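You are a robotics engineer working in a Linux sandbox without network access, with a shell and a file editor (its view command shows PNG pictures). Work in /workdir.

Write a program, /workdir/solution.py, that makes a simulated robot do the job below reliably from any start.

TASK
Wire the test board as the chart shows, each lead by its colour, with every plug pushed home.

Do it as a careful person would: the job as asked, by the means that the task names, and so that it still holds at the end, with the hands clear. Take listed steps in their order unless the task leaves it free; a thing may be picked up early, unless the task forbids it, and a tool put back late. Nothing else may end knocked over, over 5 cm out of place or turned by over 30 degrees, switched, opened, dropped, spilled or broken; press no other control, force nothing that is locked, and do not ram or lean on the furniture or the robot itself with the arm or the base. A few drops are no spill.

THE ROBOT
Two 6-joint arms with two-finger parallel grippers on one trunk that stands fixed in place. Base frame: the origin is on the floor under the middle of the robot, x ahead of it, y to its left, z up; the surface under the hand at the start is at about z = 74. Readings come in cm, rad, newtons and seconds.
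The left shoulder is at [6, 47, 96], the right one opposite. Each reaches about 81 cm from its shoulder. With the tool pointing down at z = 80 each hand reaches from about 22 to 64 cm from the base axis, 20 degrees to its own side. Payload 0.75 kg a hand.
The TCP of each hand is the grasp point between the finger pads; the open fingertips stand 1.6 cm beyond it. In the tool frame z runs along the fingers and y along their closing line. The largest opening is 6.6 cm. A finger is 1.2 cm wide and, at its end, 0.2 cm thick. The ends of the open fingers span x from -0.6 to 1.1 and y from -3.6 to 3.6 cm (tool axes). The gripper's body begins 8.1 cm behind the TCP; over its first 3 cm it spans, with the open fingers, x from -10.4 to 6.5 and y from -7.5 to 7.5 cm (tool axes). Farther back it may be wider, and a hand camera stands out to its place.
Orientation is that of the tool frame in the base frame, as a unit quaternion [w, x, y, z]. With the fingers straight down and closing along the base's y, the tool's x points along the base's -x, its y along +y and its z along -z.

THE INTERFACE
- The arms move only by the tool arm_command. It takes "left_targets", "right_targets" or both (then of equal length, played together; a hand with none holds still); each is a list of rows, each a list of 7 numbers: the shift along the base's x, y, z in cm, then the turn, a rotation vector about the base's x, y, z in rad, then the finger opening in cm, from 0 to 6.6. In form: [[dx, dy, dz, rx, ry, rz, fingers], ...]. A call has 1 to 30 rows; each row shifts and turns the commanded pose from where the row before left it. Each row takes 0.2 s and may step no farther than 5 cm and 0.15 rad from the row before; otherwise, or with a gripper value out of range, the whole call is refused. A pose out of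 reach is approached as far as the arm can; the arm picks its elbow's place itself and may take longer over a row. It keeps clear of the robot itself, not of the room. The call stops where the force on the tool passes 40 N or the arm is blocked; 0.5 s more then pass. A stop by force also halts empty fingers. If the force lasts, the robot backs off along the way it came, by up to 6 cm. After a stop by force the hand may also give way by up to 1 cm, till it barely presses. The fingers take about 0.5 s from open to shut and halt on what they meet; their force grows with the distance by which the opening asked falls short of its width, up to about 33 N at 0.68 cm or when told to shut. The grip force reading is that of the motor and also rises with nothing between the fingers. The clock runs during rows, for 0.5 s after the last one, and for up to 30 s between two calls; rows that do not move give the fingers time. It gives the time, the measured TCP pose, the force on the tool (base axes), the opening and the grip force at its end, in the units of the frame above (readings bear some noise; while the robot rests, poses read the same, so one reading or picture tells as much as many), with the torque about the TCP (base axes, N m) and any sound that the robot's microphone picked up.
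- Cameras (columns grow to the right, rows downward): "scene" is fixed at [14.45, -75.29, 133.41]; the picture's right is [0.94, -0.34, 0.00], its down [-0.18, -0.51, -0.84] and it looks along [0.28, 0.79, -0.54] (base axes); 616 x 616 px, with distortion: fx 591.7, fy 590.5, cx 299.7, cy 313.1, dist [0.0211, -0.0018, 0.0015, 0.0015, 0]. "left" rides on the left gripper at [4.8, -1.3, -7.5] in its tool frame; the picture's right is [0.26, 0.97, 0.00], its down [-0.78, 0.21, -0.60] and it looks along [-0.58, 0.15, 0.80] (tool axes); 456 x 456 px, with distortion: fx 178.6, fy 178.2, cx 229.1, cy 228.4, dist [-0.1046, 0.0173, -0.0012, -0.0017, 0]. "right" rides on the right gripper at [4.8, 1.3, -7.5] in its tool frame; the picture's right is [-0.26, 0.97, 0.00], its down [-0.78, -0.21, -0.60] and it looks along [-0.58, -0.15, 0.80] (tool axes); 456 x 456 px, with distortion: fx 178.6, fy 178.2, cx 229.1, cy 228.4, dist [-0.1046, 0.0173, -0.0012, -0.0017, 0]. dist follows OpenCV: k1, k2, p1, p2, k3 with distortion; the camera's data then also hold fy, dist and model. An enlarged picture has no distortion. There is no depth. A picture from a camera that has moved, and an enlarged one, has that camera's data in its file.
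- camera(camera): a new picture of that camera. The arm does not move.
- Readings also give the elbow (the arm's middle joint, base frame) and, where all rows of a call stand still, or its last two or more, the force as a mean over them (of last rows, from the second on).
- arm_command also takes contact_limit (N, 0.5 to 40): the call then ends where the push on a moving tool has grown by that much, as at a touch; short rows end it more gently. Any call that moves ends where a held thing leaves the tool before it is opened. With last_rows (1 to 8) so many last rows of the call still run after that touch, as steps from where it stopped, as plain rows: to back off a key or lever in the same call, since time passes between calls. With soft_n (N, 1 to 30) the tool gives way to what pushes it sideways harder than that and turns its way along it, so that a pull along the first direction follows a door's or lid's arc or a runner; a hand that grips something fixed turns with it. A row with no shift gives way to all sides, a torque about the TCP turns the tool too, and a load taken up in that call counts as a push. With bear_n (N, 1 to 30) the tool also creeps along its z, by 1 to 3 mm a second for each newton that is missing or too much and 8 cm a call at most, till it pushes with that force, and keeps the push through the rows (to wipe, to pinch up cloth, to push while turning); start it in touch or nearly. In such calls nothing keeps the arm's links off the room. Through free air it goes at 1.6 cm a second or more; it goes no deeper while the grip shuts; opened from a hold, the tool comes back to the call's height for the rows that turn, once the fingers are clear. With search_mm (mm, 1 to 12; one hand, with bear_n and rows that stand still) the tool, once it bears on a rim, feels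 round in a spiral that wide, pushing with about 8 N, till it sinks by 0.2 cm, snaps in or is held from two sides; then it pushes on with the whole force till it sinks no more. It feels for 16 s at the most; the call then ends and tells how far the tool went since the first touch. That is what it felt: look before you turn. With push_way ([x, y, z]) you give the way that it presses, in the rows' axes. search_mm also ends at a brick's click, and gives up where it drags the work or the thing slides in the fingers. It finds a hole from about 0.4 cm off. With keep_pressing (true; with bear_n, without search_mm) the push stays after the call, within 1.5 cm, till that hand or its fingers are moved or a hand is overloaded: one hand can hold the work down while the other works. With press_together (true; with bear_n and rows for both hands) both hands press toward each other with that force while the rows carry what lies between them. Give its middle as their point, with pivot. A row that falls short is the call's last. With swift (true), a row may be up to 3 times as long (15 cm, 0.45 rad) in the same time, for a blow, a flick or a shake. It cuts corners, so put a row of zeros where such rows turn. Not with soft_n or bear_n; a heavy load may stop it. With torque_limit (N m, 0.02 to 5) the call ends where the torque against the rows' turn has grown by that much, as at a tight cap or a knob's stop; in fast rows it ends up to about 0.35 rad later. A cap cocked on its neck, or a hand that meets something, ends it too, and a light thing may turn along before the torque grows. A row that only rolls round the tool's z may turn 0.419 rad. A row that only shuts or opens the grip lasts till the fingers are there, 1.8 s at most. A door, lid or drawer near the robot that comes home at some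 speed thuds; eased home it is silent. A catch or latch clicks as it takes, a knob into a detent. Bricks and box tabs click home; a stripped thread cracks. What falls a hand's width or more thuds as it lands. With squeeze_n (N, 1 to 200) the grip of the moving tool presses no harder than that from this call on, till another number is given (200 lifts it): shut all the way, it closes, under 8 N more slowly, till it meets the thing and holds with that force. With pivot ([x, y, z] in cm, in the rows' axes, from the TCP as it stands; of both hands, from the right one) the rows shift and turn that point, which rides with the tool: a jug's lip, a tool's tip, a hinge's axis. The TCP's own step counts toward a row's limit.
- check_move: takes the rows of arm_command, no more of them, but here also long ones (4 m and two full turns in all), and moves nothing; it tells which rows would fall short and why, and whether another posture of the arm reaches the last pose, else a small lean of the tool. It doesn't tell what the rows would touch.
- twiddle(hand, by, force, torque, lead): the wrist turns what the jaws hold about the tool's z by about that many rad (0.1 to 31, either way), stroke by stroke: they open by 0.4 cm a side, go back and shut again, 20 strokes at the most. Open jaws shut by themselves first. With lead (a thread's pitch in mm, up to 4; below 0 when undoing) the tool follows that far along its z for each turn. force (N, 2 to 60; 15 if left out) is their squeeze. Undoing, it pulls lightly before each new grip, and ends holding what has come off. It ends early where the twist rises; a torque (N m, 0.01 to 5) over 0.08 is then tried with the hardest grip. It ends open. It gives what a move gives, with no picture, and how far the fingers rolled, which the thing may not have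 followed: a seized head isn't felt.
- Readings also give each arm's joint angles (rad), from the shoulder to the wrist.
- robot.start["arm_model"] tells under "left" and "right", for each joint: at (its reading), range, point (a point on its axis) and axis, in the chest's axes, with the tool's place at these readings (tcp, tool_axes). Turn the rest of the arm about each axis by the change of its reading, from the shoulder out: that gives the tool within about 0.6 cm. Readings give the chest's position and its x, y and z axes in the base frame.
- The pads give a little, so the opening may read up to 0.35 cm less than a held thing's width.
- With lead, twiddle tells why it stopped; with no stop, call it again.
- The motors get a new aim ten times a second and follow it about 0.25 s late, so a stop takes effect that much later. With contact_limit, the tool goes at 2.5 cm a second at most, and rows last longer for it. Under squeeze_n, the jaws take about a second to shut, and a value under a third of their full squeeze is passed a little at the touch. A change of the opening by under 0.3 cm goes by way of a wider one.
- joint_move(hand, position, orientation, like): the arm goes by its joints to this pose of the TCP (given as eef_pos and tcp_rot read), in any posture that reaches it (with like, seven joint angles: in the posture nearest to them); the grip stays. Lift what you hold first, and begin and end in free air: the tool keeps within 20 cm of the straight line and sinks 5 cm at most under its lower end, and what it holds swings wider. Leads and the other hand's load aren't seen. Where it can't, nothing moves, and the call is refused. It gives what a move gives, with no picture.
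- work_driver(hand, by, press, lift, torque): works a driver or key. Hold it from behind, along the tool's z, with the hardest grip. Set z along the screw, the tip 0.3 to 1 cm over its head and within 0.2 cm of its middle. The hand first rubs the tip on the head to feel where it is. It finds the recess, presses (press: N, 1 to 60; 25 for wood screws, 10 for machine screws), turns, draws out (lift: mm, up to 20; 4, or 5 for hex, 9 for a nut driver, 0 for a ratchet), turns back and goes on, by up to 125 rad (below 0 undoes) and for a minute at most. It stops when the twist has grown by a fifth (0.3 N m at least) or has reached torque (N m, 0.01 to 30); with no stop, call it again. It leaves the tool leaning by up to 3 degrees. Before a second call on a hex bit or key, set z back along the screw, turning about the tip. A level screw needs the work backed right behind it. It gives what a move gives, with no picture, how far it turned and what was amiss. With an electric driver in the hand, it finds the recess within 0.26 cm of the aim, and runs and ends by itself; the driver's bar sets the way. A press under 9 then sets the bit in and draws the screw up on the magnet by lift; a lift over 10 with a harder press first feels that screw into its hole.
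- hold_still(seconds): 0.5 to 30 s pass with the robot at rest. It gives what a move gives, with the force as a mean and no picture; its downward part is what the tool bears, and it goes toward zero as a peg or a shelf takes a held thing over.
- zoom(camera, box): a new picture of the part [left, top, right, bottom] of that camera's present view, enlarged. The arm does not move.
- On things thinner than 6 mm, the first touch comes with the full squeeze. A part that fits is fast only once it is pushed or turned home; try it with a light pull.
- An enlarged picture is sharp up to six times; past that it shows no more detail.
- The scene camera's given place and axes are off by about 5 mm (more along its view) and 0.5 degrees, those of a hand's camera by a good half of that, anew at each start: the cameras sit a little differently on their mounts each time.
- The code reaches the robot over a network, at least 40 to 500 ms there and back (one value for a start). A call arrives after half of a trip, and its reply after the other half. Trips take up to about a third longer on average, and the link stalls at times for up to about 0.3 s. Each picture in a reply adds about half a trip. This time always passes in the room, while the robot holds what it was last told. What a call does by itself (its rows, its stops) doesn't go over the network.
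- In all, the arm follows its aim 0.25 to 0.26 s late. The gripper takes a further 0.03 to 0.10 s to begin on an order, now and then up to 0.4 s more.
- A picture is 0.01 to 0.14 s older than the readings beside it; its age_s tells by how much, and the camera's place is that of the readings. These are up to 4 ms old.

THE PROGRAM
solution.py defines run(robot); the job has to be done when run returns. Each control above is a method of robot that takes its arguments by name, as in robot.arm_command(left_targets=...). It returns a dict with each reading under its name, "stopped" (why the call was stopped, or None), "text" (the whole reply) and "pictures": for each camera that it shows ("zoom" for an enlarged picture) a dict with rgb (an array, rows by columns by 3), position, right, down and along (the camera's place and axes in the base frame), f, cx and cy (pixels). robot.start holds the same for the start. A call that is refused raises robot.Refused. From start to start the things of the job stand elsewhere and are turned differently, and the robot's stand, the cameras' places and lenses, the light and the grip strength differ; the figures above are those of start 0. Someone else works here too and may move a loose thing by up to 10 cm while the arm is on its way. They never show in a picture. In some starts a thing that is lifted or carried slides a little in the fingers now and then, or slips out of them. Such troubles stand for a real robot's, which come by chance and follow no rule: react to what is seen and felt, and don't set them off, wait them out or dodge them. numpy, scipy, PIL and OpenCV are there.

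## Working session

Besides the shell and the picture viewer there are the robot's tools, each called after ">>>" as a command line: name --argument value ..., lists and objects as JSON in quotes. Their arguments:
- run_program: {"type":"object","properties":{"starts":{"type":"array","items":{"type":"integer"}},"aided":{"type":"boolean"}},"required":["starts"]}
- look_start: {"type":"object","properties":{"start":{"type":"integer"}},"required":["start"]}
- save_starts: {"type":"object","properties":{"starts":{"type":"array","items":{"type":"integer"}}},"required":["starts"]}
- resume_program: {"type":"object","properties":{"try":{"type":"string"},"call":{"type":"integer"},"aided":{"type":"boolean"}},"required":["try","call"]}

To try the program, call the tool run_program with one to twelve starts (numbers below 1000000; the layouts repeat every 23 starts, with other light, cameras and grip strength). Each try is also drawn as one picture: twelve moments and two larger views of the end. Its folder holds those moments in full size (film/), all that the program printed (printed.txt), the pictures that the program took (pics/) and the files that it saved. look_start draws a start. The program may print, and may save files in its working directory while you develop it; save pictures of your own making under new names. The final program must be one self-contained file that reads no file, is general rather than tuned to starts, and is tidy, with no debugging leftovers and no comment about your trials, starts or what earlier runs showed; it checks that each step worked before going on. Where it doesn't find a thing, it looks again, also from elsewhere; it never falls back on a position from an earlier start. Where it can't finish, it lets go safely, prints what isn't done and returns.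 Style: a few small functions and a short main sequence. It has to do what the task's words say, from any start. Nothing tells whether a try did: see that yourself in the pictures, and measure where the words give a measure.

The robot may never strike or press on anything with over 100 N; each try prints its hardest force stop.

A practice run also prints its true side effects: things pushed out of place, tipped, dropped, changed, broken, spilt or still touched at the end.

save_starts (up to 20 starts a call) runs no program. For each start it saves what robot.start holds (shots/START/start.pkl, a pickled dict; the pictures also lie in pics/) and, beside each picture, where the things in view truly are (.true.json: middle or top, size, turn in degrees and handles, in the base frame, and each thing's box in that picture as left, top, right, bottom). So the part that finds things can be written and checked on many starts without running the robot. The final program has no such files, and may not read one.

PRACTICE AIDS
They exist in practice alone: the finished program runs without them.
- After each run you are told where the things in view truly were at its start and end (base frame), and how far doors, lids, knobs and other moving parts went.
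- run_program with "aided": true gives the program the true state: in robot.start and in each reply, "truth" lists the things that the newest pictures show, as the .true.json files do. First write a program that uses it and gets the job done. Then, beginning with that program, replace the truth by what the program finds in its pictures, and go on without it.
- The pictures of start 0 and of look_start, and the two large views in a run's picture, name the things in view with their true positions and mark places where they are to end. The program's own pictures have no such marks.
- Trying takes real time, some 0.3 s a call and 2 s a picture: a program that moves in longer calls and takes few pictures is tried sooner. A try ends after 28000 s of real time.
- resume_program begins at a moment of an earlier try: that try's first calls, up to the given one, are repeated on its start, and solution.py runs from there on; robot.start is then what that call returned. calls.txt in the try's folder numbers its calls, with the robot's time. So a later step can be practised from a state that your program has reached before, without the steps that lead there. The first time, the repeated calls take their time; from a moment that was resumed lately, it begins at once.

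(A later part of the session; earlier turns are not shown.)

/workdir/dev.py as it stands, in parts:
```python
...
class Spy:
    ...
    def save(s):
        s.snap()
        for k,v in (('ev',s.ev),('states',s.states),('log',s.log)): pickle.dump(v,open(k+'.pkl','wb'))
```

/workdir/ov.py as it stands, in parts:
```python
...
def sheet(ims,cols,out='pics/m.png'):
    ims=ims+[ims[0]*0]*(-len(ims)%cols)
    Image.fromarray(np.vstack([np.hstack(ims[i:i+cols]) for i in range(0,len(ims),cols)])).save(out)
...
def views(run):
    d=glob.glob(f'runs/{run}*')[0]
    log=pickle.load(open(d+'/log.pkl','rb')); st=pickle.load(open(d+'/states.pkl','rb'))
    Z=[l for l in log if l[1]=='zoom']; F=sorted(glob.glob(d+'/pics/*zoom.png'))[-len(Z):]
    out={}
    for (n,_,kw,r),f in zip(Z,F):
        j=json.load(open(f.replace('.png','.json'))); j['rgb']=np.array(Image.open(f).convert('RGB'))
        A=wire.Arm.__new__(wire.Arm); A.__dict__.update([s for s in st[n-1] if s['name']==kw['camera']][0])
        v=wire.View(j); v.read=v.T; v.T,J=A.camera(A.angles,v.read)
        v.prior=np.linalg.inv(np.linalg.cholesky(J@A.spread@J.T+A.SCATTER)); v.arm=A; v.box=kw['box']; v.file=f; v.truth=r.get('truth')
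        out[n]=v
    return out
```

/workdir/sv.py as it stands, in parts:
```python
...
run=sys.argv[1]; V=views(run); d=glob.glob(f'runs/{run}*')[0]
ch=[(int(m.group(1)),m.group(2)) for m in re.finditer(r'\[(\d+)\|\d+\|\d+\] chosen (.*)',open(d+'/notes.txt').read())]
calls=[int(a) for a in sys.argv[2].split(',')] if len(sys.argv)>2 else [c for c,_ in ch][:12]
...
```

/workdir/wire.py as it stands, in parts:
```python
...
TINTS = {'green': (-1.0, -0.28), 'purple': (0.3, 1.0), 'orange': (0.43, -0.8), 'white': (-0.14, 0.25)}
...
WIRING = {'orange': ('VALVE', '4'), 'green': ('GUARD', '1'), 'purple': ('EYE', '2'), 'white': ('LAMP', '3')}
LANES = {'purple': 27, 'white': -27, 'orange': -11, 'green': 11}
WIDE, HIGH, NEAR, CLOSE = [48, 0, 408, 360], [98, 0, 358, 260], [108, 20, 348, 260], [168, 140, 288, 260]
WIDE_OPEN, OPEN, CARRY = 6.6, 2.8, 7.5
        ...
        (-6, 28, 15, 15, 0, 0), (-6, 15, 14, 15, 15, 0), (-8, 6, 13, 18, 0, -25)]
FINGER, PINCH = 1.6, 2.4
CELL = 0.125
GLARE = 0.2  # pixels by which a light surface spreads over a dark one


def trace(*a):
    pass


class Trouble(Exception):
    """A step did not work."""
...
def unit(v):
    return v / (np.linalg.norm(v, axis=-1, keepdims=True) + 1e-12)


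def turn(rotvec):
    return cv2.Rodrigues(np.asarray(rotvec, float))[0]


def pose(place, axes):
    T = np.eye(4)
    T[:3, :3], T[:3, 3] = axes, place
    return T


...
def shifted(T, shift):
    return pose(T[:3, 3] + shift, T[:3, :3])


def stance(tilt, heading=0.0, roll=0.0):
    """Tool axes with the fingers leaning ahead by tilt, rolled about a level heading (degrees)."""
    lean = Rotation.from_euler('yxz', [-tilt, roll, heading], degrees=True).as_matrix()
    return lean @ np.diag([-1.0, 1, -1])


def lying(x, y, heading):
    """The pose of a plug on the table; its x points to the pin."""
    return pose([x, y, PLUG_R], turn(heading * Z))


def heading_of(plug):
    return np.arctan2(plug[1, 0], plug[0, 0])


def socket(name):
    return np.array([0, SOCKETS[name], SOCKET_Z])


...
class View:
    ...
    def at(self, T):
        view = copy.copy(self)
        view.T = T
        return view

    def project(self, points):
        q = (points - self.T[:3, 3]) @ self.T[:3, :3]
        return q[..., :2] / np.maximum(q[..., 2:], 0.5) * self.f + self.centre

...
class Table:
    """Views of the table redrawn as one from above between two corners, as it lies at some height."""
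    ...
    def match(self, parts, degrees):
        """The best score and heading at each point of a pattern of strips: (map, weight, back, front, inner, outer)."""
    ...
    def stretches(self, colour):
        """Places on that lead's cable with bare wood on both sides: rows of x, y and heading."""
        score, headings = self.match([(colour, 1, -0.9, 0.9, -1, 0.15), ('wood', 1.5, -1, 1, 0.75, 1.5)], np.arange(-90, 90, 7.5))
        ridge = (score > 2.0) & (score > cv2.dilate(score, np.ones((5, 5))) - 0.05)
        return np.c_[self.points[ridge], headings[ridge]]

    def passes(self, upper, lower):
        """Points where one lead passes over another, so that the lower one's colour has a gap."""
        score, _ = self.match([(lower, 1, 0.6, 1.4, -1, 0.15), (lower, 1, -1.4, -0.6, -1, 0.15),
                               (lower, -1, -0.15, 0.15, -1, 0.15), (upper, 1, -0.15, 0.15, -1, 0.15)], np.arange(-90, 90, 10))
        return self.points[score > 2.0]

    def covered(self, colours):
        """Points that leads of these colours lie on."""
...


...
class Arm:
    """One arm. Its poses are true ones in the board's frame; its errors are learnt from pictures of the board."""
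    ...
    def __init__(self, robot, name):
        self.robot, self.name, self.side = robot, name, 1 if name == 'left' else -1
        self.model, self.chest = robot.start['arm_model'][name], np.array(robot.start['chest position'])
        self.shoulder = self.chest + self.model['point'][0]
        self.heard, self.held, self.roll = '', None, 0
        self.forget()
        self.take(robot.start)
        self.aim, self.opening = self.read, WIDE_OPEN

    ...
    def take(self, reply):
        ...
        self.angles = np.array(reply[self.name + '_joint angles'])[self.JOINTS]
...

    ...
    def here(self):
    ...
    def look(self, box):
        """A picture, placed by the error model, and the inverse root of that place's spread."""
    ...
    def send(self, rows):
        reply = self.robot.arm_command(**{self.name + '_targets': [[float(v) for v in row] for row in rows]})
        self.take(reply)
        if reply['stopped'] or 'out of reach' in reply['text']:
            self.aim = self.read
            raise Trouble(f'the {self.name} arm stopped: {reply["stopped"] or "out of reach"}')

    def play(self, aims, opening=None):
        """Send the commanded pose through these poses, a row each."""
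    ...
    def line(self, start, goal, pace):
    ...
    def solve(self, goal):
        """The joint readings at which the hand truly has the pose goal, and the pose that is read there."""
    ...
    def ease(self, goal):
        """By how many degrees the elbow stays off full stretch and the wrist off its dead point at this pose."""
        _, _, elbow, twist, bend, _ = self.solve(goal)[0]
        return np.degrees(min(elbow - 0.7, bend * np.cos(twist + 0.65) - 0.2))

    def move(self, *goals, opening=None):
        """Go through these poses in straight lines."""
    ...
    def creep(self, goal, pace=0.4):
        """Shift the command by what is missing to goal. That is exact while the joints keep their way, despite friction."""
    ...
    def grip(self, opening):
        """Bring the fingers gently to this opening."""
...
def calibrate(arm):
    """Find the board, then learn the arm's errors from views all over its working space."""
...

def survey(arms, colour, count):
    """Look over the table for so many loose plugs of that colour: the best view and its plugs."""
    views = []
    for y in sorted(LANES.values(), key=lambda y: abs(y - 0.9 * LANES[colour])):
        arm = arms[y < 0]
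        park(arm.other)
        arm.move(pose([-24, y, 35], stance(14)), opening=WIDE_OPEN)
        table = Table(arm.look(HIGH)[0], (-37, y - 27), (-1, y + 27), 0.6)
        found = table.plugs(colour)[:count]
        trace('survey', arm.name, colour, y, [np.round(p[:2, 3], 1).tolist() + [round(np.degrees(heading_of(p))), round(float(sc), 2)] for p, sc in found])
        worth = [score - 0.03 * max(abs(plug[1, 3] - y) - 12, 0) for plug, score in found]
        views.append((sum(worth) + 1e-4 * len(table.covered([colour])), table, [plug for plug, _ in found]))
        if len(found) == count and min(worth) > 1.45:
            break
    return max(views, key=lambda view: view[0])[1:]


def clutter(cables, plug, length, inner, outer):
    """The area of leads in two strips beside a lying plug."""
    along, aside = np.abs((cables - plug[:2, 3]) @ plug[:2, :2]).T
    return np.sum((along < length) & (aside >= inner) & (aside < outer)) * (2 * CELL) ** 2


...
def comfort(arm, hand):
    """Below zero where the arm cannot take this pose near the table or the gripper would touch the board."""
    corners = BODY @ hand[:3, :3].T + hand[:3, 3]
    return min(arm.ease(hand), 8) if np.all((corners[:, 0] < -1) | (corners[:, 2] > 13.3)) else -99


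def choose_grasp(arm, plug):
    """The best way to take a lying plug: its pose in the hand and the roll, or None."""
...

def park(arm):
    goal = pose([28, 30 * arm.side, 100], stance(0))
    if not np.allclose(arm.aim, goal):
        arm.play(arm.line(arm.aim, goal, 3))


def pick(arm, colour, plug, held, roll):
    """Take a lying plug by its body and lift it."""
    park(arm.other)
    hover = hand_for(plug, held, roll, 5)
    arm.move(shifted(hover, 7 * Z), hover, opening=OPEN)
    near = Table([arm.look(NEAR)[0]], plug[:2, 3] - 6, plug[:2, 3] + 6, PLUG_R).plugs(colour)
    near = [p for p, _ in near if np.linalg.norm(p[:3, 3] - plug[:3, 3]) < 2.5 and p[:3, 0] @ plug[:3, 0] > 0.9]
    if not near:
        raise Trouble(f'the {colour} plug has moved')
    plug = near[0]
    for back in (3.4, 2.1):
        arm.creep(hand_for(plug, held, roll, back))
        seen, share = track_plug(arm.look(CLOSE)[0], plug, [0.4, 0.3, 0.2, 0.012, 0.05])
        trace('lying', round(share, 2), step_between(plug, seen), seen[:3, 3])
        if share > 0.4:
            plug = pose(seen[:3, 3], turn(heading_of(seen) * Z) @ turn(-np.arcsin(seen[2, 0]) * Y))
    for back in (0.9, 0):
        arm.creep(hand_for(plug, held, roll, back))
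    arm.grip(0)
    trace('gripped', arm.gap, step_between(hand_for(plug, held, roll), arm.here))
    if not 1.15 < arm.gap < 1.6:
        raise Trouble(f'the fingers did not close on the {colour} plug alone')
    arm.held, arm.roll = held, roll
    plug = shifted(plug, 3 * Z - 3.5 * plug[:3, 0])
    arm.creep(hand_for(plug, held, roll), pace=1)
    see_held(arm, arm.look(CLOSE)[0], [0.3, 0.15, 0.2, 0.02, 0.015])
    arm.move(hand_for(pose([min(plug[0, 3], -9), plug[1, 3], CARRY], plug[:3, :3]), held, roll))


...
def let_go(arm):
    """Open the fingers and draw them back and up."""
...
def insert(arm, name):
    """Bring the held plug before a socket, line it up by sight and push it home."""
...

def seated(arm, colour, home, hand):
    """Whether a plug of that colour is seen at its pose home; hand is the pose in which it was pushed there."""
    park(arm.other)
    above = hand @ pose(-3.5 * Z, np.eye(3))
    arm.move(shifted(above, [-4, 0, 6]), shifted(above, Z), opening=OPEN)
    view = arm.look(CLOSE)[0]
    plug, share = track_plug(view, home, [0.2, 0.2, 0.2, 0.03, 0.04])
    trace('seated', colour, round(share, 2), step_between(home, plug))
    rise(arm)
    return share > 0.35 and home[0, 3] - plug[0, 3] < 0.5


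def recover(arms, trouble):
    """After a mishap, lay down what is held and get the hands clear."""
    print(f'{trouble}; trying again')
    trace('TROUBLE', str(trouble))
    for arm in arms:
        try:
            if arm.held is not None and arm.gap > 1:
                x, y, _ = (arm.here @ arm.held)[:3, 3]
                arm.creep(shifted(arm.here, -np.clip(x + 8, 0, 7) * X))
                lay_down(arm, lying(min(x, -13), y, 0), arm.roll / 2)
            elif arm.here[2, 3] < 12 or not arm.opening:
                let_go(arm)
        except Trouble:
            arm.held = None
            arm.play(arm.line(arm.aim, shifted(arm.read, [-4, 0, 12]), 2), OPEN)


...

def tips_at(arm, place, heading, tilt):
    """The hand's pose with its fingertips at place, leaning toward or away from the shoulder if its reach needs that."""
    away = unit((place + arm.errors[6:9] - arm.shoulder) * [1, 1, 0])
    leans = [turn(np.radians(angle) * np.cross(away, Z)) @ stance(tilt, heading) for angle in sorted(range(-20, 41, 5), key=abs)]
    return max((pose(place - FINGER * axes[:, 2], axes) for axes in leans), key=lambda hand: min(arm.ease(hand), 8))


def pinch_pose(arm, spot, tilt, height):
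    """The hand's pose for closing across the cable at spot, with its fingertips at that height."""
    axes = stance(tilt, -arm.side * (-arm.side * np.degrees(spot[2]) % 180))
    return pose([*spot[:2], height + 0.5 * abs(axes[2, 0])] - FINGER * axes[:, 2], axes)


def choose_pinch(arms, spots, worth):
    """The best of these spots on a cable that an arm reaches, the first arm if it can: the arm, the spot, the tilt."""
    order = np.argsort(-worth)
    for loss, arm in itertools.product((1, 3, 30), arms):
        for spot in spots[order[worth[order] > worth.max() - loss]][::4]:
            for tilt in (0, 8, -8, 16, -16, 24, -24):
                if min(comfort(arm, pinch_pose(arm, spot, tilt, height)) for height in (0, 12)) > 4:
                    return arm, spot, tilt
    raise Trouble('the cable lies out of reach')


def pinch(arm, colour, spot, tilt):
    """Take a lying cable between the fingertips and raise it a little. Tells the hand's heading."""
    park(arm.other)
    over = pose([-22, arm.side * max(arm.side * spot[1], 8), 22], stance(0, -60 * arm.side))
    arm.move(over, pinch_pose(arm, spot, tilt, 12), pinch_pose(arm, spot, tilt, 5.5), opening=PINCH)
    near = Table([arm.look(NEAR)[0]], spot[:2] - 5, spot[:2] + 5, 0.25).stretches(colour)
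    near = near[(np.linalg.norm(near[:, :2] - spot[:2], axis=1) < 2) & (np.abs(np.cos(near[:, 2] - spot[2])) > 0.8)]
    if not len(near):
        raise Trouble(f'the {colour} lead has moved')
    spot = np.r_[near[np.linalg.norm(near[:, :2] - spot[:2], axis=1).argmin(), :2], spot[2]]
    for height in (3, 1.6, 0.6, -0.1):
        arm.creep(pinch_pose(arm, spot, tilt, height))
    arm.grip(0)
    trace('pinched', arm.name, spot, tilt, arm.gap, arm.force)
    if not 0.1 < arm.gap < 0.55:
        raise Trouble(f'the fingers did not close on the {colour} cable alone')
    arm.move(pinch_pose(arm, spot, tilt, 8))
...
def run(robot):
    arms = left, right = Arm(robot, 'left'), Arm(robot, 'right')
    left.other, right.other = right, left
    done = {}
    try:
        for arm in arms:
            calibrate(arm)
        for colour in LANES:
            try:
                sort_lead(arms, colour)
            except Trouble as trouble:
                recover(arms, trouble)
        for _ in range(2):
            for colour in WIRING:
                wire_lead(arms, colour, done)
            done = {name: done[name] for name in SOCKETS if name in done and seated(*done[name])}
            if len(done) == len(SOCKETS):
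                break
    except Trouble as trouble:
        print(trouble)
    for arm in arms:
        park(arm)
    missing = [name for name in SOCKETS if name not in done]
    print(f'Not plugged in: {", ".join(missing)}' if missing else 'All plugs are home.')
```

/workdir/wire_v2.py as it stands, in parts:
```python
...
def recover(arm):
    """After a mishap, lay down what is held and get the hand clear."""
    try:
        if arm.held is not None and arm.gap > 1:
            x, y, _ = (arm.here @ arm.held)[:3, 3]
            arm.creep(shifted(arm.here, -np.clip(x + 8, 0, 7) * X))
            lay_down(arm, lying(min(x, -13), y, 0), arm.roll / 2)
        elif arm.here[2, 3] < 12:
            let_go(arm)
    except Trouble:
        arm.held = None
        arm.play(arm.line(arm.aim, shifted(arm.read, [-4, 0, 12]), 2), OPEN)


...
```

View /workdir/pics/m.png

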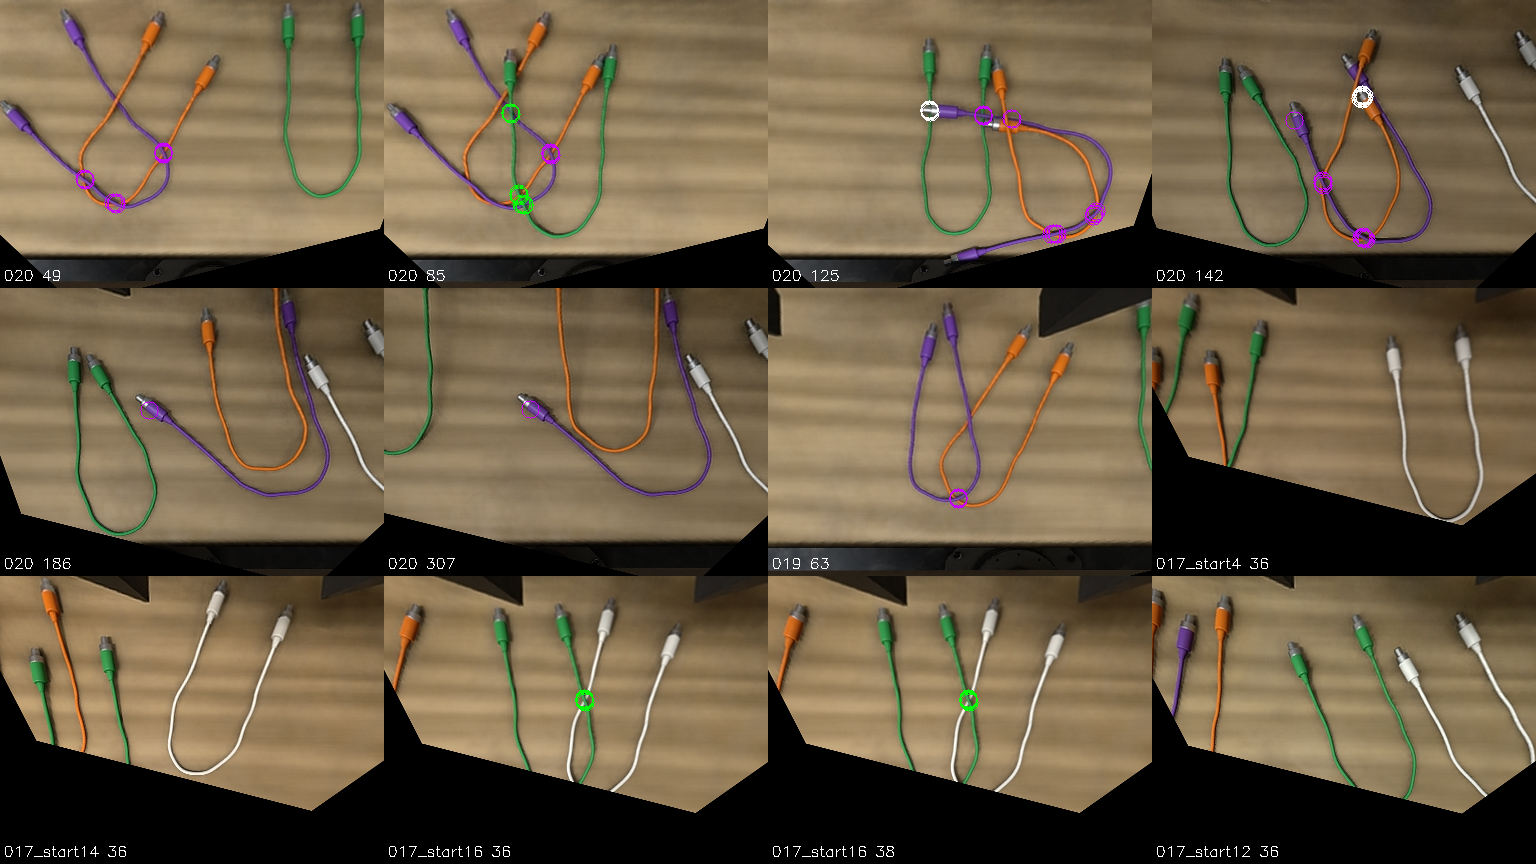

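```bash
cd /workdir; python - <<'E'
s=open('wire.py').read()
def cut(a,b,new):
    global s
    i=s.index(a); j=s.index(b,i) if b else len(s)
    s=s[:i]+new+s[j:]
s=s.replace("FINGER, PINCH = 1.6, 2.4\n","FINGER, PINCH = 1.6, 2.4\nSURVEYS = [(-24, 19, 35, 12, 8), (-22, 15, 32, 12, 0), (-24, 24, 35, 12, 0)]\n")
s=s.replace('''        _, _, elbow, twist, bend, _ = self.solve(goal)[0]
        return np.degrees(min(elbow - 0.7, bend * np.cos(twist + 0.65) - 0.2))''','''        _, _, elbow, twist, bend, roll = self.solve(goal)[0]
        return np.degrees(min(elbow - 0.7, bend * np.cos(twist + 0.65) - 0.2, 2.7 - abs(roll)))''')
s=s.replace('''    return min(arm.ease(hand), 8) if np.all((corners[:, 0] < -1) | (corners[:, 2] > 13.3)) else -99''',
'''    ahead, aside, _ = (corners + arm.errors[6:9]).T
    clear = ((corners[:, 0] < -1) | (corners[:, 2] > 13.3)) & ((ahead > 16) | (np.abs(aside) > 22))
    return min(arm.ease(hand), 8) if clear.all() else -99''').replace("would touch the board.","would touch the board or the trunk.")
cut("def survey(arms","def clutter(",'''def survey(arms, viewpoint):
    """The whole table, each half as its arm sees it from above."""
    x, y, z, tilt, heading = SURVEYS[viewpoint % len(SURVEYS)]
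    views = []
    for arm in sorted(arms, key=lambda arm: arm.parked):
        park(arm.other)
        arm.move(pose([x, y * arm.side, z], stance(tilt, heading * arm.side)), opening=WIDE_OPEN)
        views.append(arm.look(HIGH)[0])
    return Table(views, (-37, -48), (-1, 48), 0.6)


''')
cut("def park(","def pick(",'''def park(arm):
    if not arm.parked:
        arm.play(arm.line(arm.aim, pose([28, 30 * arm.side, 100], stance(0)), 3))
        arm.parked = True


''')
s=s.replace("        self.take(reply)\n        if reply['stopped'] or","        self.take(reply)\n        self.parked = False\n        if reply['stopped'] or")
s=s.replace("self.heard, self.held, self.roll = '', None, 0","self.heard, self.held, self.roll, self.parked = '', None, 0, False")
s=s.replace('''            elif arm.here[2, 3] < 12 or not arm.opening:
                let_go(arm)''','''            elif arm.here[2, 3] < 12:
                let_go(arm)
            elif arm.opening == 0:
                arm.move(pose([-22, arm.here[1, 3], 5], arm.here[:3, :3]))
                let_go(arm)''')
cut("def tips_at(",None,'''def tips_at(arm, place, heading, tilt):
    """The hand's pose with its fingertips at place, leaning toward or away from the shoulder if its reach needs that."""
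    away = unit((place + arm.errors[6:9] - arm.shoulder) * [1, 1, 0])
    leans = [turn(np.radians(angle) * np.cross(away, Z)) @ stance(tilt, heading) for angle in sorted(range(-20, 41, 5), key=abs)]
    return max((pose(place - FINGER * axes[:, 2], axes) for axes in leans), key=lambda hand: comfort(arm, hand))


def along_cable(arm, spot):
    """The hand's heading for closing across the cable at spot."""
    return arm.side * (10 - (10 - arm.side * np.degrees(spot[2])) % 180)


def pinch_pose(arm, spot, tilt, height):
    """The hand's pose over a spot on a cable, with its fingertips at that height."""
    axes = stance(tilt, along_cable(arm, spot))
    return pose([*spot[:2], height + 0.5 * abs(axes[2, 0])] - FINGER * axes[:, 2], axes)


def choose_pinch(lead, spots, worth):
    """The best of these spots on a lead that an arm reaches, its own arm if it can: the arm, the spot, the tilt."""
    worth = worth - sum(2 * (np.linalg.norm(spots[:, :2] - miss, axis=1) < 1.5) for miss in lead.misses)
    order = np.argsort(-worth)
    for loss, arm in itertools.product((1.5, 4, 30), lead.arms):
        for spot in spots[order[worth[order] > worth.max() - loss]][::4]:
            for tilt in (0, 8, -8, 16, -16, 24, -24):
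                if all(comfort(arm, pinch_pose(arm, spot, tilt, height)) > 4 for height in (0, 12)):
                    return arm, spot, tilt
    raise Trouble(f'the {lead.colour} lead lies out of reach')


def touch_down(arm, hand):
    """Lower the fingertips to the table, which is about where hand has them, and take the load off them."""
    idle = arm.force[2]
    arm.creep(hand)
    for _ in range(3):
        if arm.force[2] < idle + 4:
            arm.play([shifted(arm.aim, -0.2 * Z)])
    trace('touched', arm.force[2] - idle, (arm.here @ [0, 0, FINGER, 1])[2])
    arm.play([shifted(arm.aim, np.clip(arm.force[2] - idle, 0, 20) / 35 * Z)])
    trace('eased', arm.force[2] - idle, (arm.here @ [0, 0, FINGER, 1])[2])


def pinch(arm, lead, spot, tilt):
    """Take a lying cable between the fingertips and raise it a little."""
    lead.misses.append(spot[:2])
    park(arm.other)
    over = pose([-22, arm.side * max(arm.side * spot[1], 8), 22], stance(0, -60 * arm.side))
    arm.move(over, pinch_pose(arm, spot, tilt, 12), pinch_pose(arm, spot, tilt, 5.5), opening=PINCH)
    near = Table([arm.look(NEAR)[0]], spot[:2] - 5, spot[:2] + 5, 0.25).stretches(lead.colour)
    near = near[(np.linalg.norm(near[:, :2] - spot[:2], axis=1) < 2) & (np.abs(np.cos(near[:, 2] - spot[2])) > 0.8)]
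    if not len(near):
        raise Trouble(f'the {lead.colour} lead has moved')
    spot = np.r_[near[np.linalg.norm(near[:, :2] - spot[:2], axis=1).argmin(), :2], spot[2]]
    for height in (3, 1.6, 0.7):
        arm.creep(pinch_pose(arm, spot, tilt, height))
    touch_down(arm, pinch_pose(arm, spot, tilt, 0.05))
    arm.grip(0)
    trace('pinched', arm.name, spot, tilt, arm.gap, arm.force)
    if not 0.1 < arm.gap < 0.5:
        raise Trouble(f'the fingers did not close on the {lead.colour} cable alone')
    arm.move(pinch_pose(arm, spot, tilt, 8))
    lead.misses.clear()


def trail(arm, heading, tilt, touch, end, length):
    """Let what hangs by length from the fingers come down at touch, draw its top to end and let go."""
    path = []
    for angle in np.radians([90, 70, 50, 30, 15, 0]):
        place = np.r_[touch + np.cos(angle) * (end - touch), 1.5 + (length - 1.5) * np.sin(angle) + 4 * (not path)]
        path.append(tips_at(arm, place, heading, tilt * np.sin(angle)))
    arm.move(path[0])
    arm.robot.hold_still(seconds=2)
    trace('hanging', arm.gap)
    if arm.gap < 0.1:
        raise Trouble('the cable slipped out of the fingers')
    arm.move(*path[1:])
    arm.grip(PINCH)
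    arm.move(shifted(path[-1], 12 * Z))


# ---------------------------------------------------------------- the job

class Lead:
    """A lead, the sockets that still wait for it and what is known of how it lies."""

    def __init__(self, colour, arms):
        self.colour, self.lane, self.empty = colour, LANES[colour], list(WIRING[colour])
        self.arms = arms if self.lane > 0 else arms[::-1]
        self.arm, self.seats, self.misses = self.arms[0], {}, []
        self.tries = self.moves = self.handled = 0

    def find(self, table):
        """Note where it lies and its loose plugs, the outer one first."""
        self.points = table.covered([self.colour])
        found = table.plugs(self.colour)[:len(self.empty)] if self.empty else []
        self.plugs = sorted((plug for plug, _ in found), key=lambda plug: -self.arm.side * plug[1] @ [-8, 0, 0, 1])
        if self.empty:
            trace('survey', '', self.colour, [np.round(p[:2, 3], 1).tolist() + [round(np.degrees(heading_of(p))), round(float(sc), 2)] for p, sc in found])

    @property
    def loose(self):
        return len(self.empty) == 2

    def in_lane(self):
        return len(self.plugs) == 2 and all(abs(plug[1, 3] - self.lane) < 9.5 for plug in self.plugs)

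    def handy(self, table):
        """Whether its arm can take each loose plug, with room for the fingers."""
        cables = table.covered(TINTS)
        trace('handy', self.colour, [(clutter(cables, plug, 1.2, 1.1, 1.7), choose_grasp(self.arm, plug) is not None) for plug in self.plugs])
        return len(self.plugs) == len(self.empty) and all(choose_grasp(self.arm, plug) and clutter(cables, plug, 1.2, 1.1, 1.7) < 0.6 for plug in self.plugs)

    def may_lie_under(self, other):
        if other is self or other.handled < self.handled or not len(other.points):
            return False
        return np.sum(cKDTree(other.points).query(self.points)[0] < 0.5) > 5

    def from_ends(self, points):
        """How far these points lie from its plugs, or else from the board."""
        return np.min([np.linalg.norm(points[:, :2] - plug[:2, 3], axis=1) for plug in self.plugs] or [-points[:, 0]], 0)

    def burden(self, table, other):
        """Whether the other lead passes over the middle of this one and would ride along on it."""
        if other is self or not other.loose or not len(self.points):
            return False
        return np.any(self.from_ends(table.passes(other.colour, self.colour)) > self.from_ends(self.points).max() - 6)


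def landing(arm, lead, leads):
    """Where a hanging lead is to touch down and its middle to end: as near its lane as arm gets, clear of the others."""
    others = [other for other in leads if other is not lead and len(other.points)]
    cables = np.vstack([np.empty((0, 2))] + [other.points for other in others])
    bends = np.vstack([np.empty((0, 2))] + [other.points[other.points[:, 0] < other.points[:, 0].min() + 4] for other in others if other.loose])
    own = arm is lead.arm
    ideal = np.array([[-5, lead.lane], [-27.5, lead.lane]] if own else [[-6, 7 * arm.side], [-27.5, -2 * arm.side]])

    def cost(ends):
        heading = np.arctan2(*(ends[0] - ends[1])[::-1])
        whole, plugs = lying(*ends.mean(0), heading), lying(-8, ends[0, 1], heading)
        astray = 0.1 * np.abs(ends - ideal).sum() + own * 2 * abs(heading)
        return astray + clutter(bends, whole, 14, 0, 7) + 0.1 * clutter(cables, whole, 14, 0, 7) + own * 0.6 * clutter(cables, plugs, 5, 0, 7)

    return min((ideal + arm.side * np.array([[0, a], [0, b]]) for a in range(-2, 5, 2) for b in range(-6, 7, 2)), key=cost)


def lay_out(lead, leads, table):
    """Lift a loose lead clear by the middle of its cable and lay it in or toward its lane, plugs ahead."""
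    spots = table.stretches(lead.colour)
    if not len(spots):
        raise Trouble(f'the {lead.colour} lead is not in sight')
    arm, spot, tilt = choose_pinch(lead, spots, lead.from_ends(spots))
    touch, end = landing(arm, lead, leads)
    trace('layout', arm.name, lead.colour, spot, tilt, touch, end)
    pinch(arm, lead, spot, tilt)
    arm.move(tips_at(arm, np.array([-22, arm.side * max(arm.side * spot[1], 3), 29]), along_cable(arm, spot), tilt))
    trail(arm, np.degrees(np.arctan2(*(touch - end)[::-1])) - 90 * arm.side, tilt, touch, end, 23.5)


def draw_out(lead, table):
    """Lift an awkward plug by the cable behind it and lay it on a clear place, pointing at the board."""
    spots, cables, plug = table.stretches(lead.colour), table.covered(TINTS), lead.plugs[0]
    behind = np.linalg.norm(spots[:, :2] - plug[:2] @ [-7, 0, 0, 1], axis=1)
    if not np.any(behind < 4):
        raise Trouble(f'the cable behind the {lead.colour} plug is covered')
    arm, spot, tilt = choose_pinch(lead, spots[behind < 4], -behind[behind < 4])
    ys = lead.arm.side * (np.arange(3, 24) if arm is lead.arm else np.arange(-3, 1))
    y = min(ys, key=lambda y: clutter(cables, lying(-13, y, 0), 4, 0, 3) + 0.05 * abs(y - plug[1, 3]))
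    trace('drawout', arm.name, lead.colour, spot, tilt, y)
    pinch(arm, lead, spot, tilt)
    heading = along_cable(arm, spot)
    arm.move(tips_at(arm, np.array([min(spot[0], -14), arm.side * max(arm.side * spot[1], 0), 14]), heading, tilt))
    forward = (plug[:2, 3] - spot[:2]) @ [np.cos(np.radians(heading)), np.sin(np.radians(heading))] > 0
    trail(arm, 0 if forward else -170 * arm.side, 0, np.array([-12, y]), np.array([-20, y]), 9)


def plug_in(lead):
    """Take the lead's outer loose plug to its outer empty socket."""
    arm, plug, name = lead.arm, lead.plugs[0], lead.empty[0]
    grasp = choose_grasp(arm, plug)
    if not grasp:
        raise Trouble(f'the {lead.colour} plug lies out of reach')
    trace('chosen', plug[:2, 3], name)
    pick(arm, lead.colour, plug, *grasp)
    insert(arm, name)
    lead.seats[lead.empty.pop(0)] = arm.here @ arm.held, arm.here
    lead.tries = lead.moves = 0
    let_go(arm)


def advance(leads, table, step):
    """Do what is next: first bring the loose leads to their lanes, then plug them in, laying anew what lies badly."""
    for lead in leads:
        lead.find(table)
    waiting = [lead for lead in leads if lead.empty and lead.tries < TRIES]
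    astray = [lead for lead in waiting if lead.loose and not lead.in_lane() and lead.moves < 4]
    lead = min(astray, key=lambda lead: (lead.moves, -abs(lead.lane))) if astray else waiting[0]
    lead.tries += 1
    trace('state', lead.colour, lead.moves, bool(astray), [o.colour for o in leads if lead.may_lie_under(o)])
    if lead.loose and lead.moves < 5 and (astray or not lead.handy(table) or any(map(lead.may_lie_under, leads))):
        lead = next((other for other in waiting if other.moves < 3 and lead.burden(table, other) and not other.burden(table, lead)), lead)
        lay_out(lead, leads, table)
        lead.moves += 1
    elif not lead.plugs:
        raise Trouble(f'no loose {lead.colour} plug is in sight')
    elif not lead.handy(table) and lead.tries % 3:
        draw_out(lead, table)
    else:
        plug_in(lead)
    lead.handled = step


def wire(arms, leads):
    """Work until every plug is seen home, or nothing more can be done."""
    steps, mishaps = itertools.count(1), 0
    for _ in range(3):
        while any(lead.empty and lead.tries < TRIES for lead in leads) and mishaps < 30:
            try:
                advance(leads, survey(arms, mishaps), next(steps))
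            except Trouble as trouble:
                mishaps += 1
                recover(arms, trouble)
        for lead in leads:
            lead.empty = [name for name in WIRING[lead.colour] if name not in lead.seats or not seated(lead.arm, *lead.seats[name])]
        if not any(lead.empty and lead.tries < TRIES for lead in leads):
            return


def run(robot):
    arms = left, right = Arm(robot, 'left'), Arm(robot, 'right')
    left.other, right.other = right, left
    leads = [Lead(colour, arms) for colour in WIRING]
    try:
        for arm in arms:
            calibrate(arm)
        wire(arms, leads)
    except Trouble as trouble:
        recover(arms, trouble)
    for arm in arms:
        park(arm)
    missing = [name for lead in leads for name in lead.empty]
    print(f'Not plugged in: {", ".join(missing)}' if missing else 'All plugs are home.')
''')
s=s.replace("CELL = 0.125\n","CELL = 0.125\nTRIES = 10\n")
s=s.replace("def seated(arm, colour, home, hand):","def seated(arm, home, hand):").replace("a plug of that colour is seen at its pose home","a plug is seen at its pose home").replace("trace('seated', colour, round","trace('seated', 'x', round")
s=s.replace("print(f'{trouble}; trying again')","print(trouble)")
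open('wire.py','w').write(s)
E
cat > cov.py <<'E'
from ov import *
from wire import *
V=views('020'); v=V[49]; A=v.arm; rel=np.linalg.inv(A.here)@v.T
ims=[]
for p in [(-24,19,35,12,0),(-24,19,35,12,10),(-24,19,35,12,-10),(-24,19,35,10,-15),(-22,15,32,12,0),(-24,24,35,12,0)]:
    H=pose(p[:3],stance(*p[3:])); w=v.at(H@rel); P=np.dstack(np.mgrid[-37:3:.2,-5:50:.2]); px=w.project(np.dstack([P,P[...,0]*0+.6])).astype(np.float32)
    im=np.ascontiguousarray(cv2.remap(v.rgb,px,None,1)[::-1,::-1]); cv2.putText(im,f'{p} {A.ease(H):.0f}',(3,190),0,0.45,(255,255,255),1); im[15]=255; im[:,250]=255; ims.append(im)
sheet(ims,3)
E
python cov.py
```

```text
(no output)
```

View /workdir/pics/m.png

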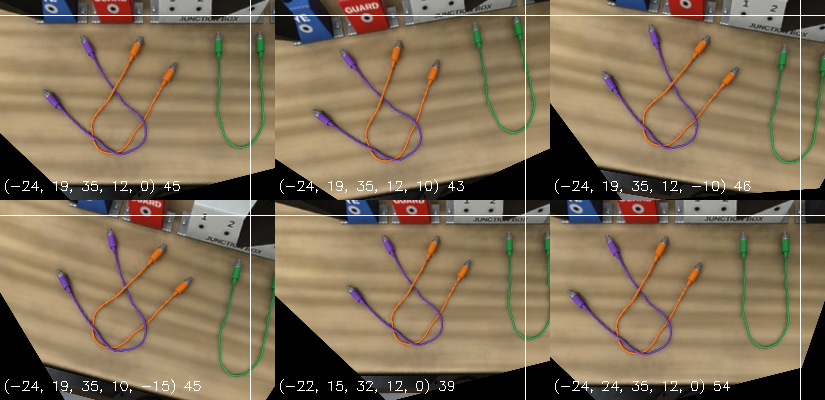

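```bash
cd /workdir; python - <<'E'
s=open('wire.py').read()
s=s.replace("SURVEYS = [(-24, 19, 35, 12, 8), (-22, 15, 32, 12, 0), (-24, 24, 35, 12, 0)]","SURVEYS = [(-25, 19, 35, 12, 5), (-25, 15, 33, 12, 5), (-25, 23, 35, 12, 5)]")
s=s.replace('''    steps, mishaps = itertools.count(1), 0
    for _ in range(3):
        while any(lead.empty and lead.tries < TRIES for lead in leads) and mishaps < 30:
            try:
                advance(leads, survey(arms, mishaps), next(steps))
''','''    steps, mishaps = itertools.count(1), 0
    for _ in range(3):
        while any(lead.empty and lead.tries < TRIES for lead in leads) and mishaps < 2 * TRIES:
            try:
                advance(leads, survey(arms, mishaps), next(steps))
                mishaps = 0
''')
open('wire.py','w').write(s)
E
cat > solution.py <<'E'
import sys; sys.path.insert(0,'/workdir')
import wire as W, dev
def run(robot):
    robot=dev.Spy(robot,W)
    try: W.run(robot)
    finally: robot.save()
E
cp solution.py devsol.py
cat > rp.py <<'E'
import sys,glob,re
for d in sorted(glob.glob(f'/workdir/runs/{sys.argv[1]}*')):
    L=open(d+'/notes.txt').read().split('\n'); out=[]; sv={}; z=lambda x:x.lstrip('0')
    for l in L:
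        m=re.match(r'\[(\d+)\|(\d+)\|(\d+)\] (\S*) ?(.*)',l)
        if not m: continue
        n,t,w,k,r=m.groups(); r0=r.split(' T [')[0].strip(); sq=lambda s:re.sub(r'\s+',' ',s).replace(', ',',').replace('[ ','[').replace('np.float64','')
        if k=='survey': sv[r0.split()[0]]=re.sub(r'(\d)\.\d(?=,)',r'\1',sq(r0.split(None,1)[1]))
        if k=='state': out.append(f'\n  {n} {sq(r0)} {sv[r0.split()[0]]}')
        if k=='handy' and ('False' in r0 or any(float(x)>=.6 for x in re.findall(r'[\d.]+(?=\)?,)',sq(r0)))): out.append('unhandy'+sq(r0.split(None,1)[1]))
        if k in('layout','drawout'): out.append(k.upper()+' '+re.sub(r'(\d\.\d)\d',r'\1',sq(r0)))
        if k=='touched': out.append('t%.0f'%float(r0.split()[0]))
        if k=='eased': out.append('e%.0f'%float(r0.split()[0]))
        if k=='pinched': out.append('p'+r0.split(']')[1].split()[1])
        if k=='chosen': out.append(r0.split()[-1])
        if k=='lying': out.append('L'+z(r0.split()[0]))
        if k=='gripped': out.append('g'+r0.split()[0])
        if k=='held': out.append('h'+z(r0.split()[0])+'/'+r0.split(' pitch')[0].split()[-1].split('.')[0])
        if k=='hole' and float(r0.split()[0])<.5: out.append('o'+z(r0.split()[0]))
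        if k=='insert': out.append('r'+r0.split()[1])
        if k=='push': last=r0
        if k=='pushed': out.append(('OK' if 'snap' in r0 else f'MISS@{n}')+'('+' '.join(last.split()[:2])+')')
        if k=='TROUBLE': out.append(f'TROUBLE@{n} '+r0[:95])
        if k=='seated': out.append(('\n  ' if not out[-1].strip().startswith('S') else '')+'S'+z(r0.split()[1])+'/'+r0.split('[')[1].split()[0])
    print(d.split('/')[-1],'calls',n,'t',t,'wall',w,' '.join(out))
E
cat > mv.py <<'E'
import sys,re,pickle,glob,numpy as np,cv2
from ov import *
from wire import *
run=sys.argv[1]; V=views(run); d=glob.glob(f'runs/{run}*')[0]; T=open(d+'/notes.txt').read()
st=[(int(m.group(1)),m.group(2)) for m in re.finditer(r'\[(\d+)\|\d+\|\d+\] state (\w+)',T)]
if len(sys.argv)>2: a,b=map(int,sys.argv[2].split(':')); st=[s for s in st if a<=s[0]<=b]
ims=[]; P=np.dstack(np.mgrid[-38:3:.2,-46:46:.2])
for n,c in st[:20]:
    vs=[V[m] for m in sorted(m for m in V if m<=n)[-2:]]; vs.sort(key=lambda v:v.T[1,3])
    I=[cv2.remap(v.rgb,v.project(np.dstack([P,P[...,0]*0+.6])).astype(np.float32),None,1) for v in vs]
    im=np.where(P[...,1:]<0,*I); im=np.ascontiguousarray(np.clip(255*(im/255.)**0.8,0,255).astype(np.uint8)[::-1,::-1]); cv2.putText(im,f'{n} {c}',(3,200),0,0.5,(255,255,0),1); im[:,-1]=255; ims.append(im)
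sheet(ims,4)
E
python -c "import wire"
```

```text
(no output)
```

>>> run_program --starts '[17,4,14]' --aided true

```text
start 17: the program ran to its end; ended at 927 s after 506 calls; force stops 0; side effects: none; picture: runs/021_start17/film.png
truly, at the start (base frame, cm): green lead middle [36.5, -9.8, 74.3]; green plug middle [48.9, -5.2, 74.7], turned -89.0 degrees; green plug middle [49.0, -13.8, 74.7], turned -89.0 degrees; purple lead middle [34.0, 16.6, 74.5]; purple plug middle [37.6, 28.4, 74.7], turned -46.0 degrees; purple plug middle [48.5, 21.4, 74.7], turned -62.0 degrees; white lead middle [32.7, -37.5, 74.3]; white plug middle [41.3, -27.5, 74.7], turned -60.0 degrees; white plug middle [45.6, -35.0, 74.7], turned -60.0 degrees; orange lead middle [34.8, 14.6, 74.4]; orange plug middle [48.2, 11.6, 74.7], turned -116.0 degrees; orange plug middle [42.9, 4.9, 74.7], turned -121.0 degrees; wiring chart middle [74.3, -14.8, 90.3], turned -91.0 degrees
truly, at the end (base frame, cm): green lead middle [39.7, 10.1, 76.2]; green plug middle [51.9, 15.5, 78.5], turned -90.0 degrees; green plug middle [51.9, 4.5, 78.5], turned -91.0 degrees; purple lead middle [41.3, 13.5, 77.0]; purple plug middle [51.9, 27.0, 78.5], turned -90.0 degrees; purple plug middle [51.8, -0.4, 78.5], turned -94.0 degrees; white lead middle [41.4, -19.3, 77.0]; white plug middle [51.9, -5.6, 78.5], turned -89.0 degrees; white plug middle [51.8, -33.0, 78.4], turned -89.0 degrees; orange lead middle [39.7, -16.5, 76.6]; orange plug middle [51.9, -21.6, 78.5], turned 92.0 degrees; orange plug middle [51.9, -10.5, 78.5], turned 91.0 degrees
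the fingers did not close on the orange cable alone
All plugs are home.

start 4: the program ran to its end; ended at 1193 s after 533 calls; force stops 0; side effects: none; picture: runs/021_start4/film.png
truly, at the start (base frame, cm): green lead middle [35.0, 3.9, 74.4]; green plug middle [48.8, 5.3, 74.7], turned -104.0 degrees; green plug middle [45.4, -3.4, 74.7], turned -100.0 degrees; purple lead middle [32.1, 25.6, 74.3]; purple plug middle [45.1, 23.5, 74.7], turned -118.0 degrees; purple plug middle [41.0, 15.9, 74.7], turned -118.0 degrees; white lead middle [31.8, -26.3, 74.3]; white plug middle [43.5, -20.2, 74.7], turned -81.0 degrees; white plug middle [44.8, -28.7, 74.7], turned -81.0 degrees; orange lead middle [29.5, 5.3, 74.3]; orange plug middle [42.1, 9.6, 74.7], turned -91.0 degrees; orange plug middle [41.7, 2.2, 74.7], turned -84.0 degrees
truly, at the end (base frame, cm): green lead middle [39.7, 10.1, 76.3]; green plug middle [51.9, 15.5, 78.5], turned -90.0 degrees; green plug middle [51.9, 4.5, 78.6], turned -91.0 degrees; purple lead middle [41.4, 13.5, 77.1]; purple plug middle [51.9, 27.0, 78.6], turned -90.0 degrees; purple plug middle [51.8, -0.3, 78.5], turned -94.0 degrees; white lead middle [41.3, -19.4, 78.0]; white plug middle [51.9, -5.5, 78.5], turned -89.0 degrees; white plug middle [51.8, -33.0, 78.5], turned -90.0 degrees; orange lead middle [40.1, -14.7, 77.2]; orange plug middle [51.9, -10.5, 78.5], turned -81.0 degrees; orange plug middle [51.8, -21.5, 78.5], turned 90.0 degrees
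the right arm stopped: out of reach
the right arm stopped: out of reach
the right arm stopped: out of reach
All plugs are home.

start 14: the program ran to its end; ended at 1015 s after 568 calls; force stops 0; side effects: none; picture: runs/021_start14/film.png
truly, at the start (base frame, cm): green lead middle [29.0, -1.4, 74.4]; green plug middle [40.5, 5.1, 74.7], turned -80.0 degrees; green plug middle [42.0, -3.4, 74.7], turned -80.0 degrees; purple lead middle [33.7, 32.2, 74.3]; purple plug middle [46.8, 30.8, 74.7], turned -115.0 degrees; purple plug middle [43.2, 23.0, 74.7], turned -115.0 degrees; white lead middle [35.8, -16.5, 74.3]; white plug middle [49.0, -16.9, 74.7], turned -111.0 degrees; white plug middle [46.0, -24.9, 74.7], turned -111.0 degrees; orange lead middle [36.0, 4.8, 74.3]; orange plug middle [47.1, 12.0, 74.7], turned -76.0 degrees; orange plug middle [49.2, 3.6, 74.7], turned -76.0 degrees; wiring chart middle [72.4, -13.2, 90.3], turned -95.0 degrees
truly, at the end (base frame, cm): green lead middle [39.8, 10.2, 76.1]; green plug middle [51.9, 15.5, 78.5], turned -90.0 degrees; green plug middle [51.9, 4.5, 78.5], turned -90.0 degrees; purple lead middle [41.4, 13.5, 76.9]; purple plug middle [51.9, 27.0, 78.6], turned -90.0 degrees; purple plug middle [51.8, -0.3, 78.5], turned -94.0 degrees; white lead middle [41.4, -19.4, 77.0]; white plug middle [51.9, -5.6, 78.5], turned -88.0 degrees; white plug middle [51.8, -33.0, 78.5], turned -90.0 degrees; orange lead middle [39.7, -16.1, 76.3]; orange plug middle [51.9, -10.5, 78.6], turned -89.0 degrees; orange plug middle [51.9, -21.5, 78.5], turned -90.0 degrees
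the left arm stopped: out of reach
the left arm stopped: out of reach
the left arm stopped: out of reach
the left arm stopped: out of reach
All plugs are home.
```

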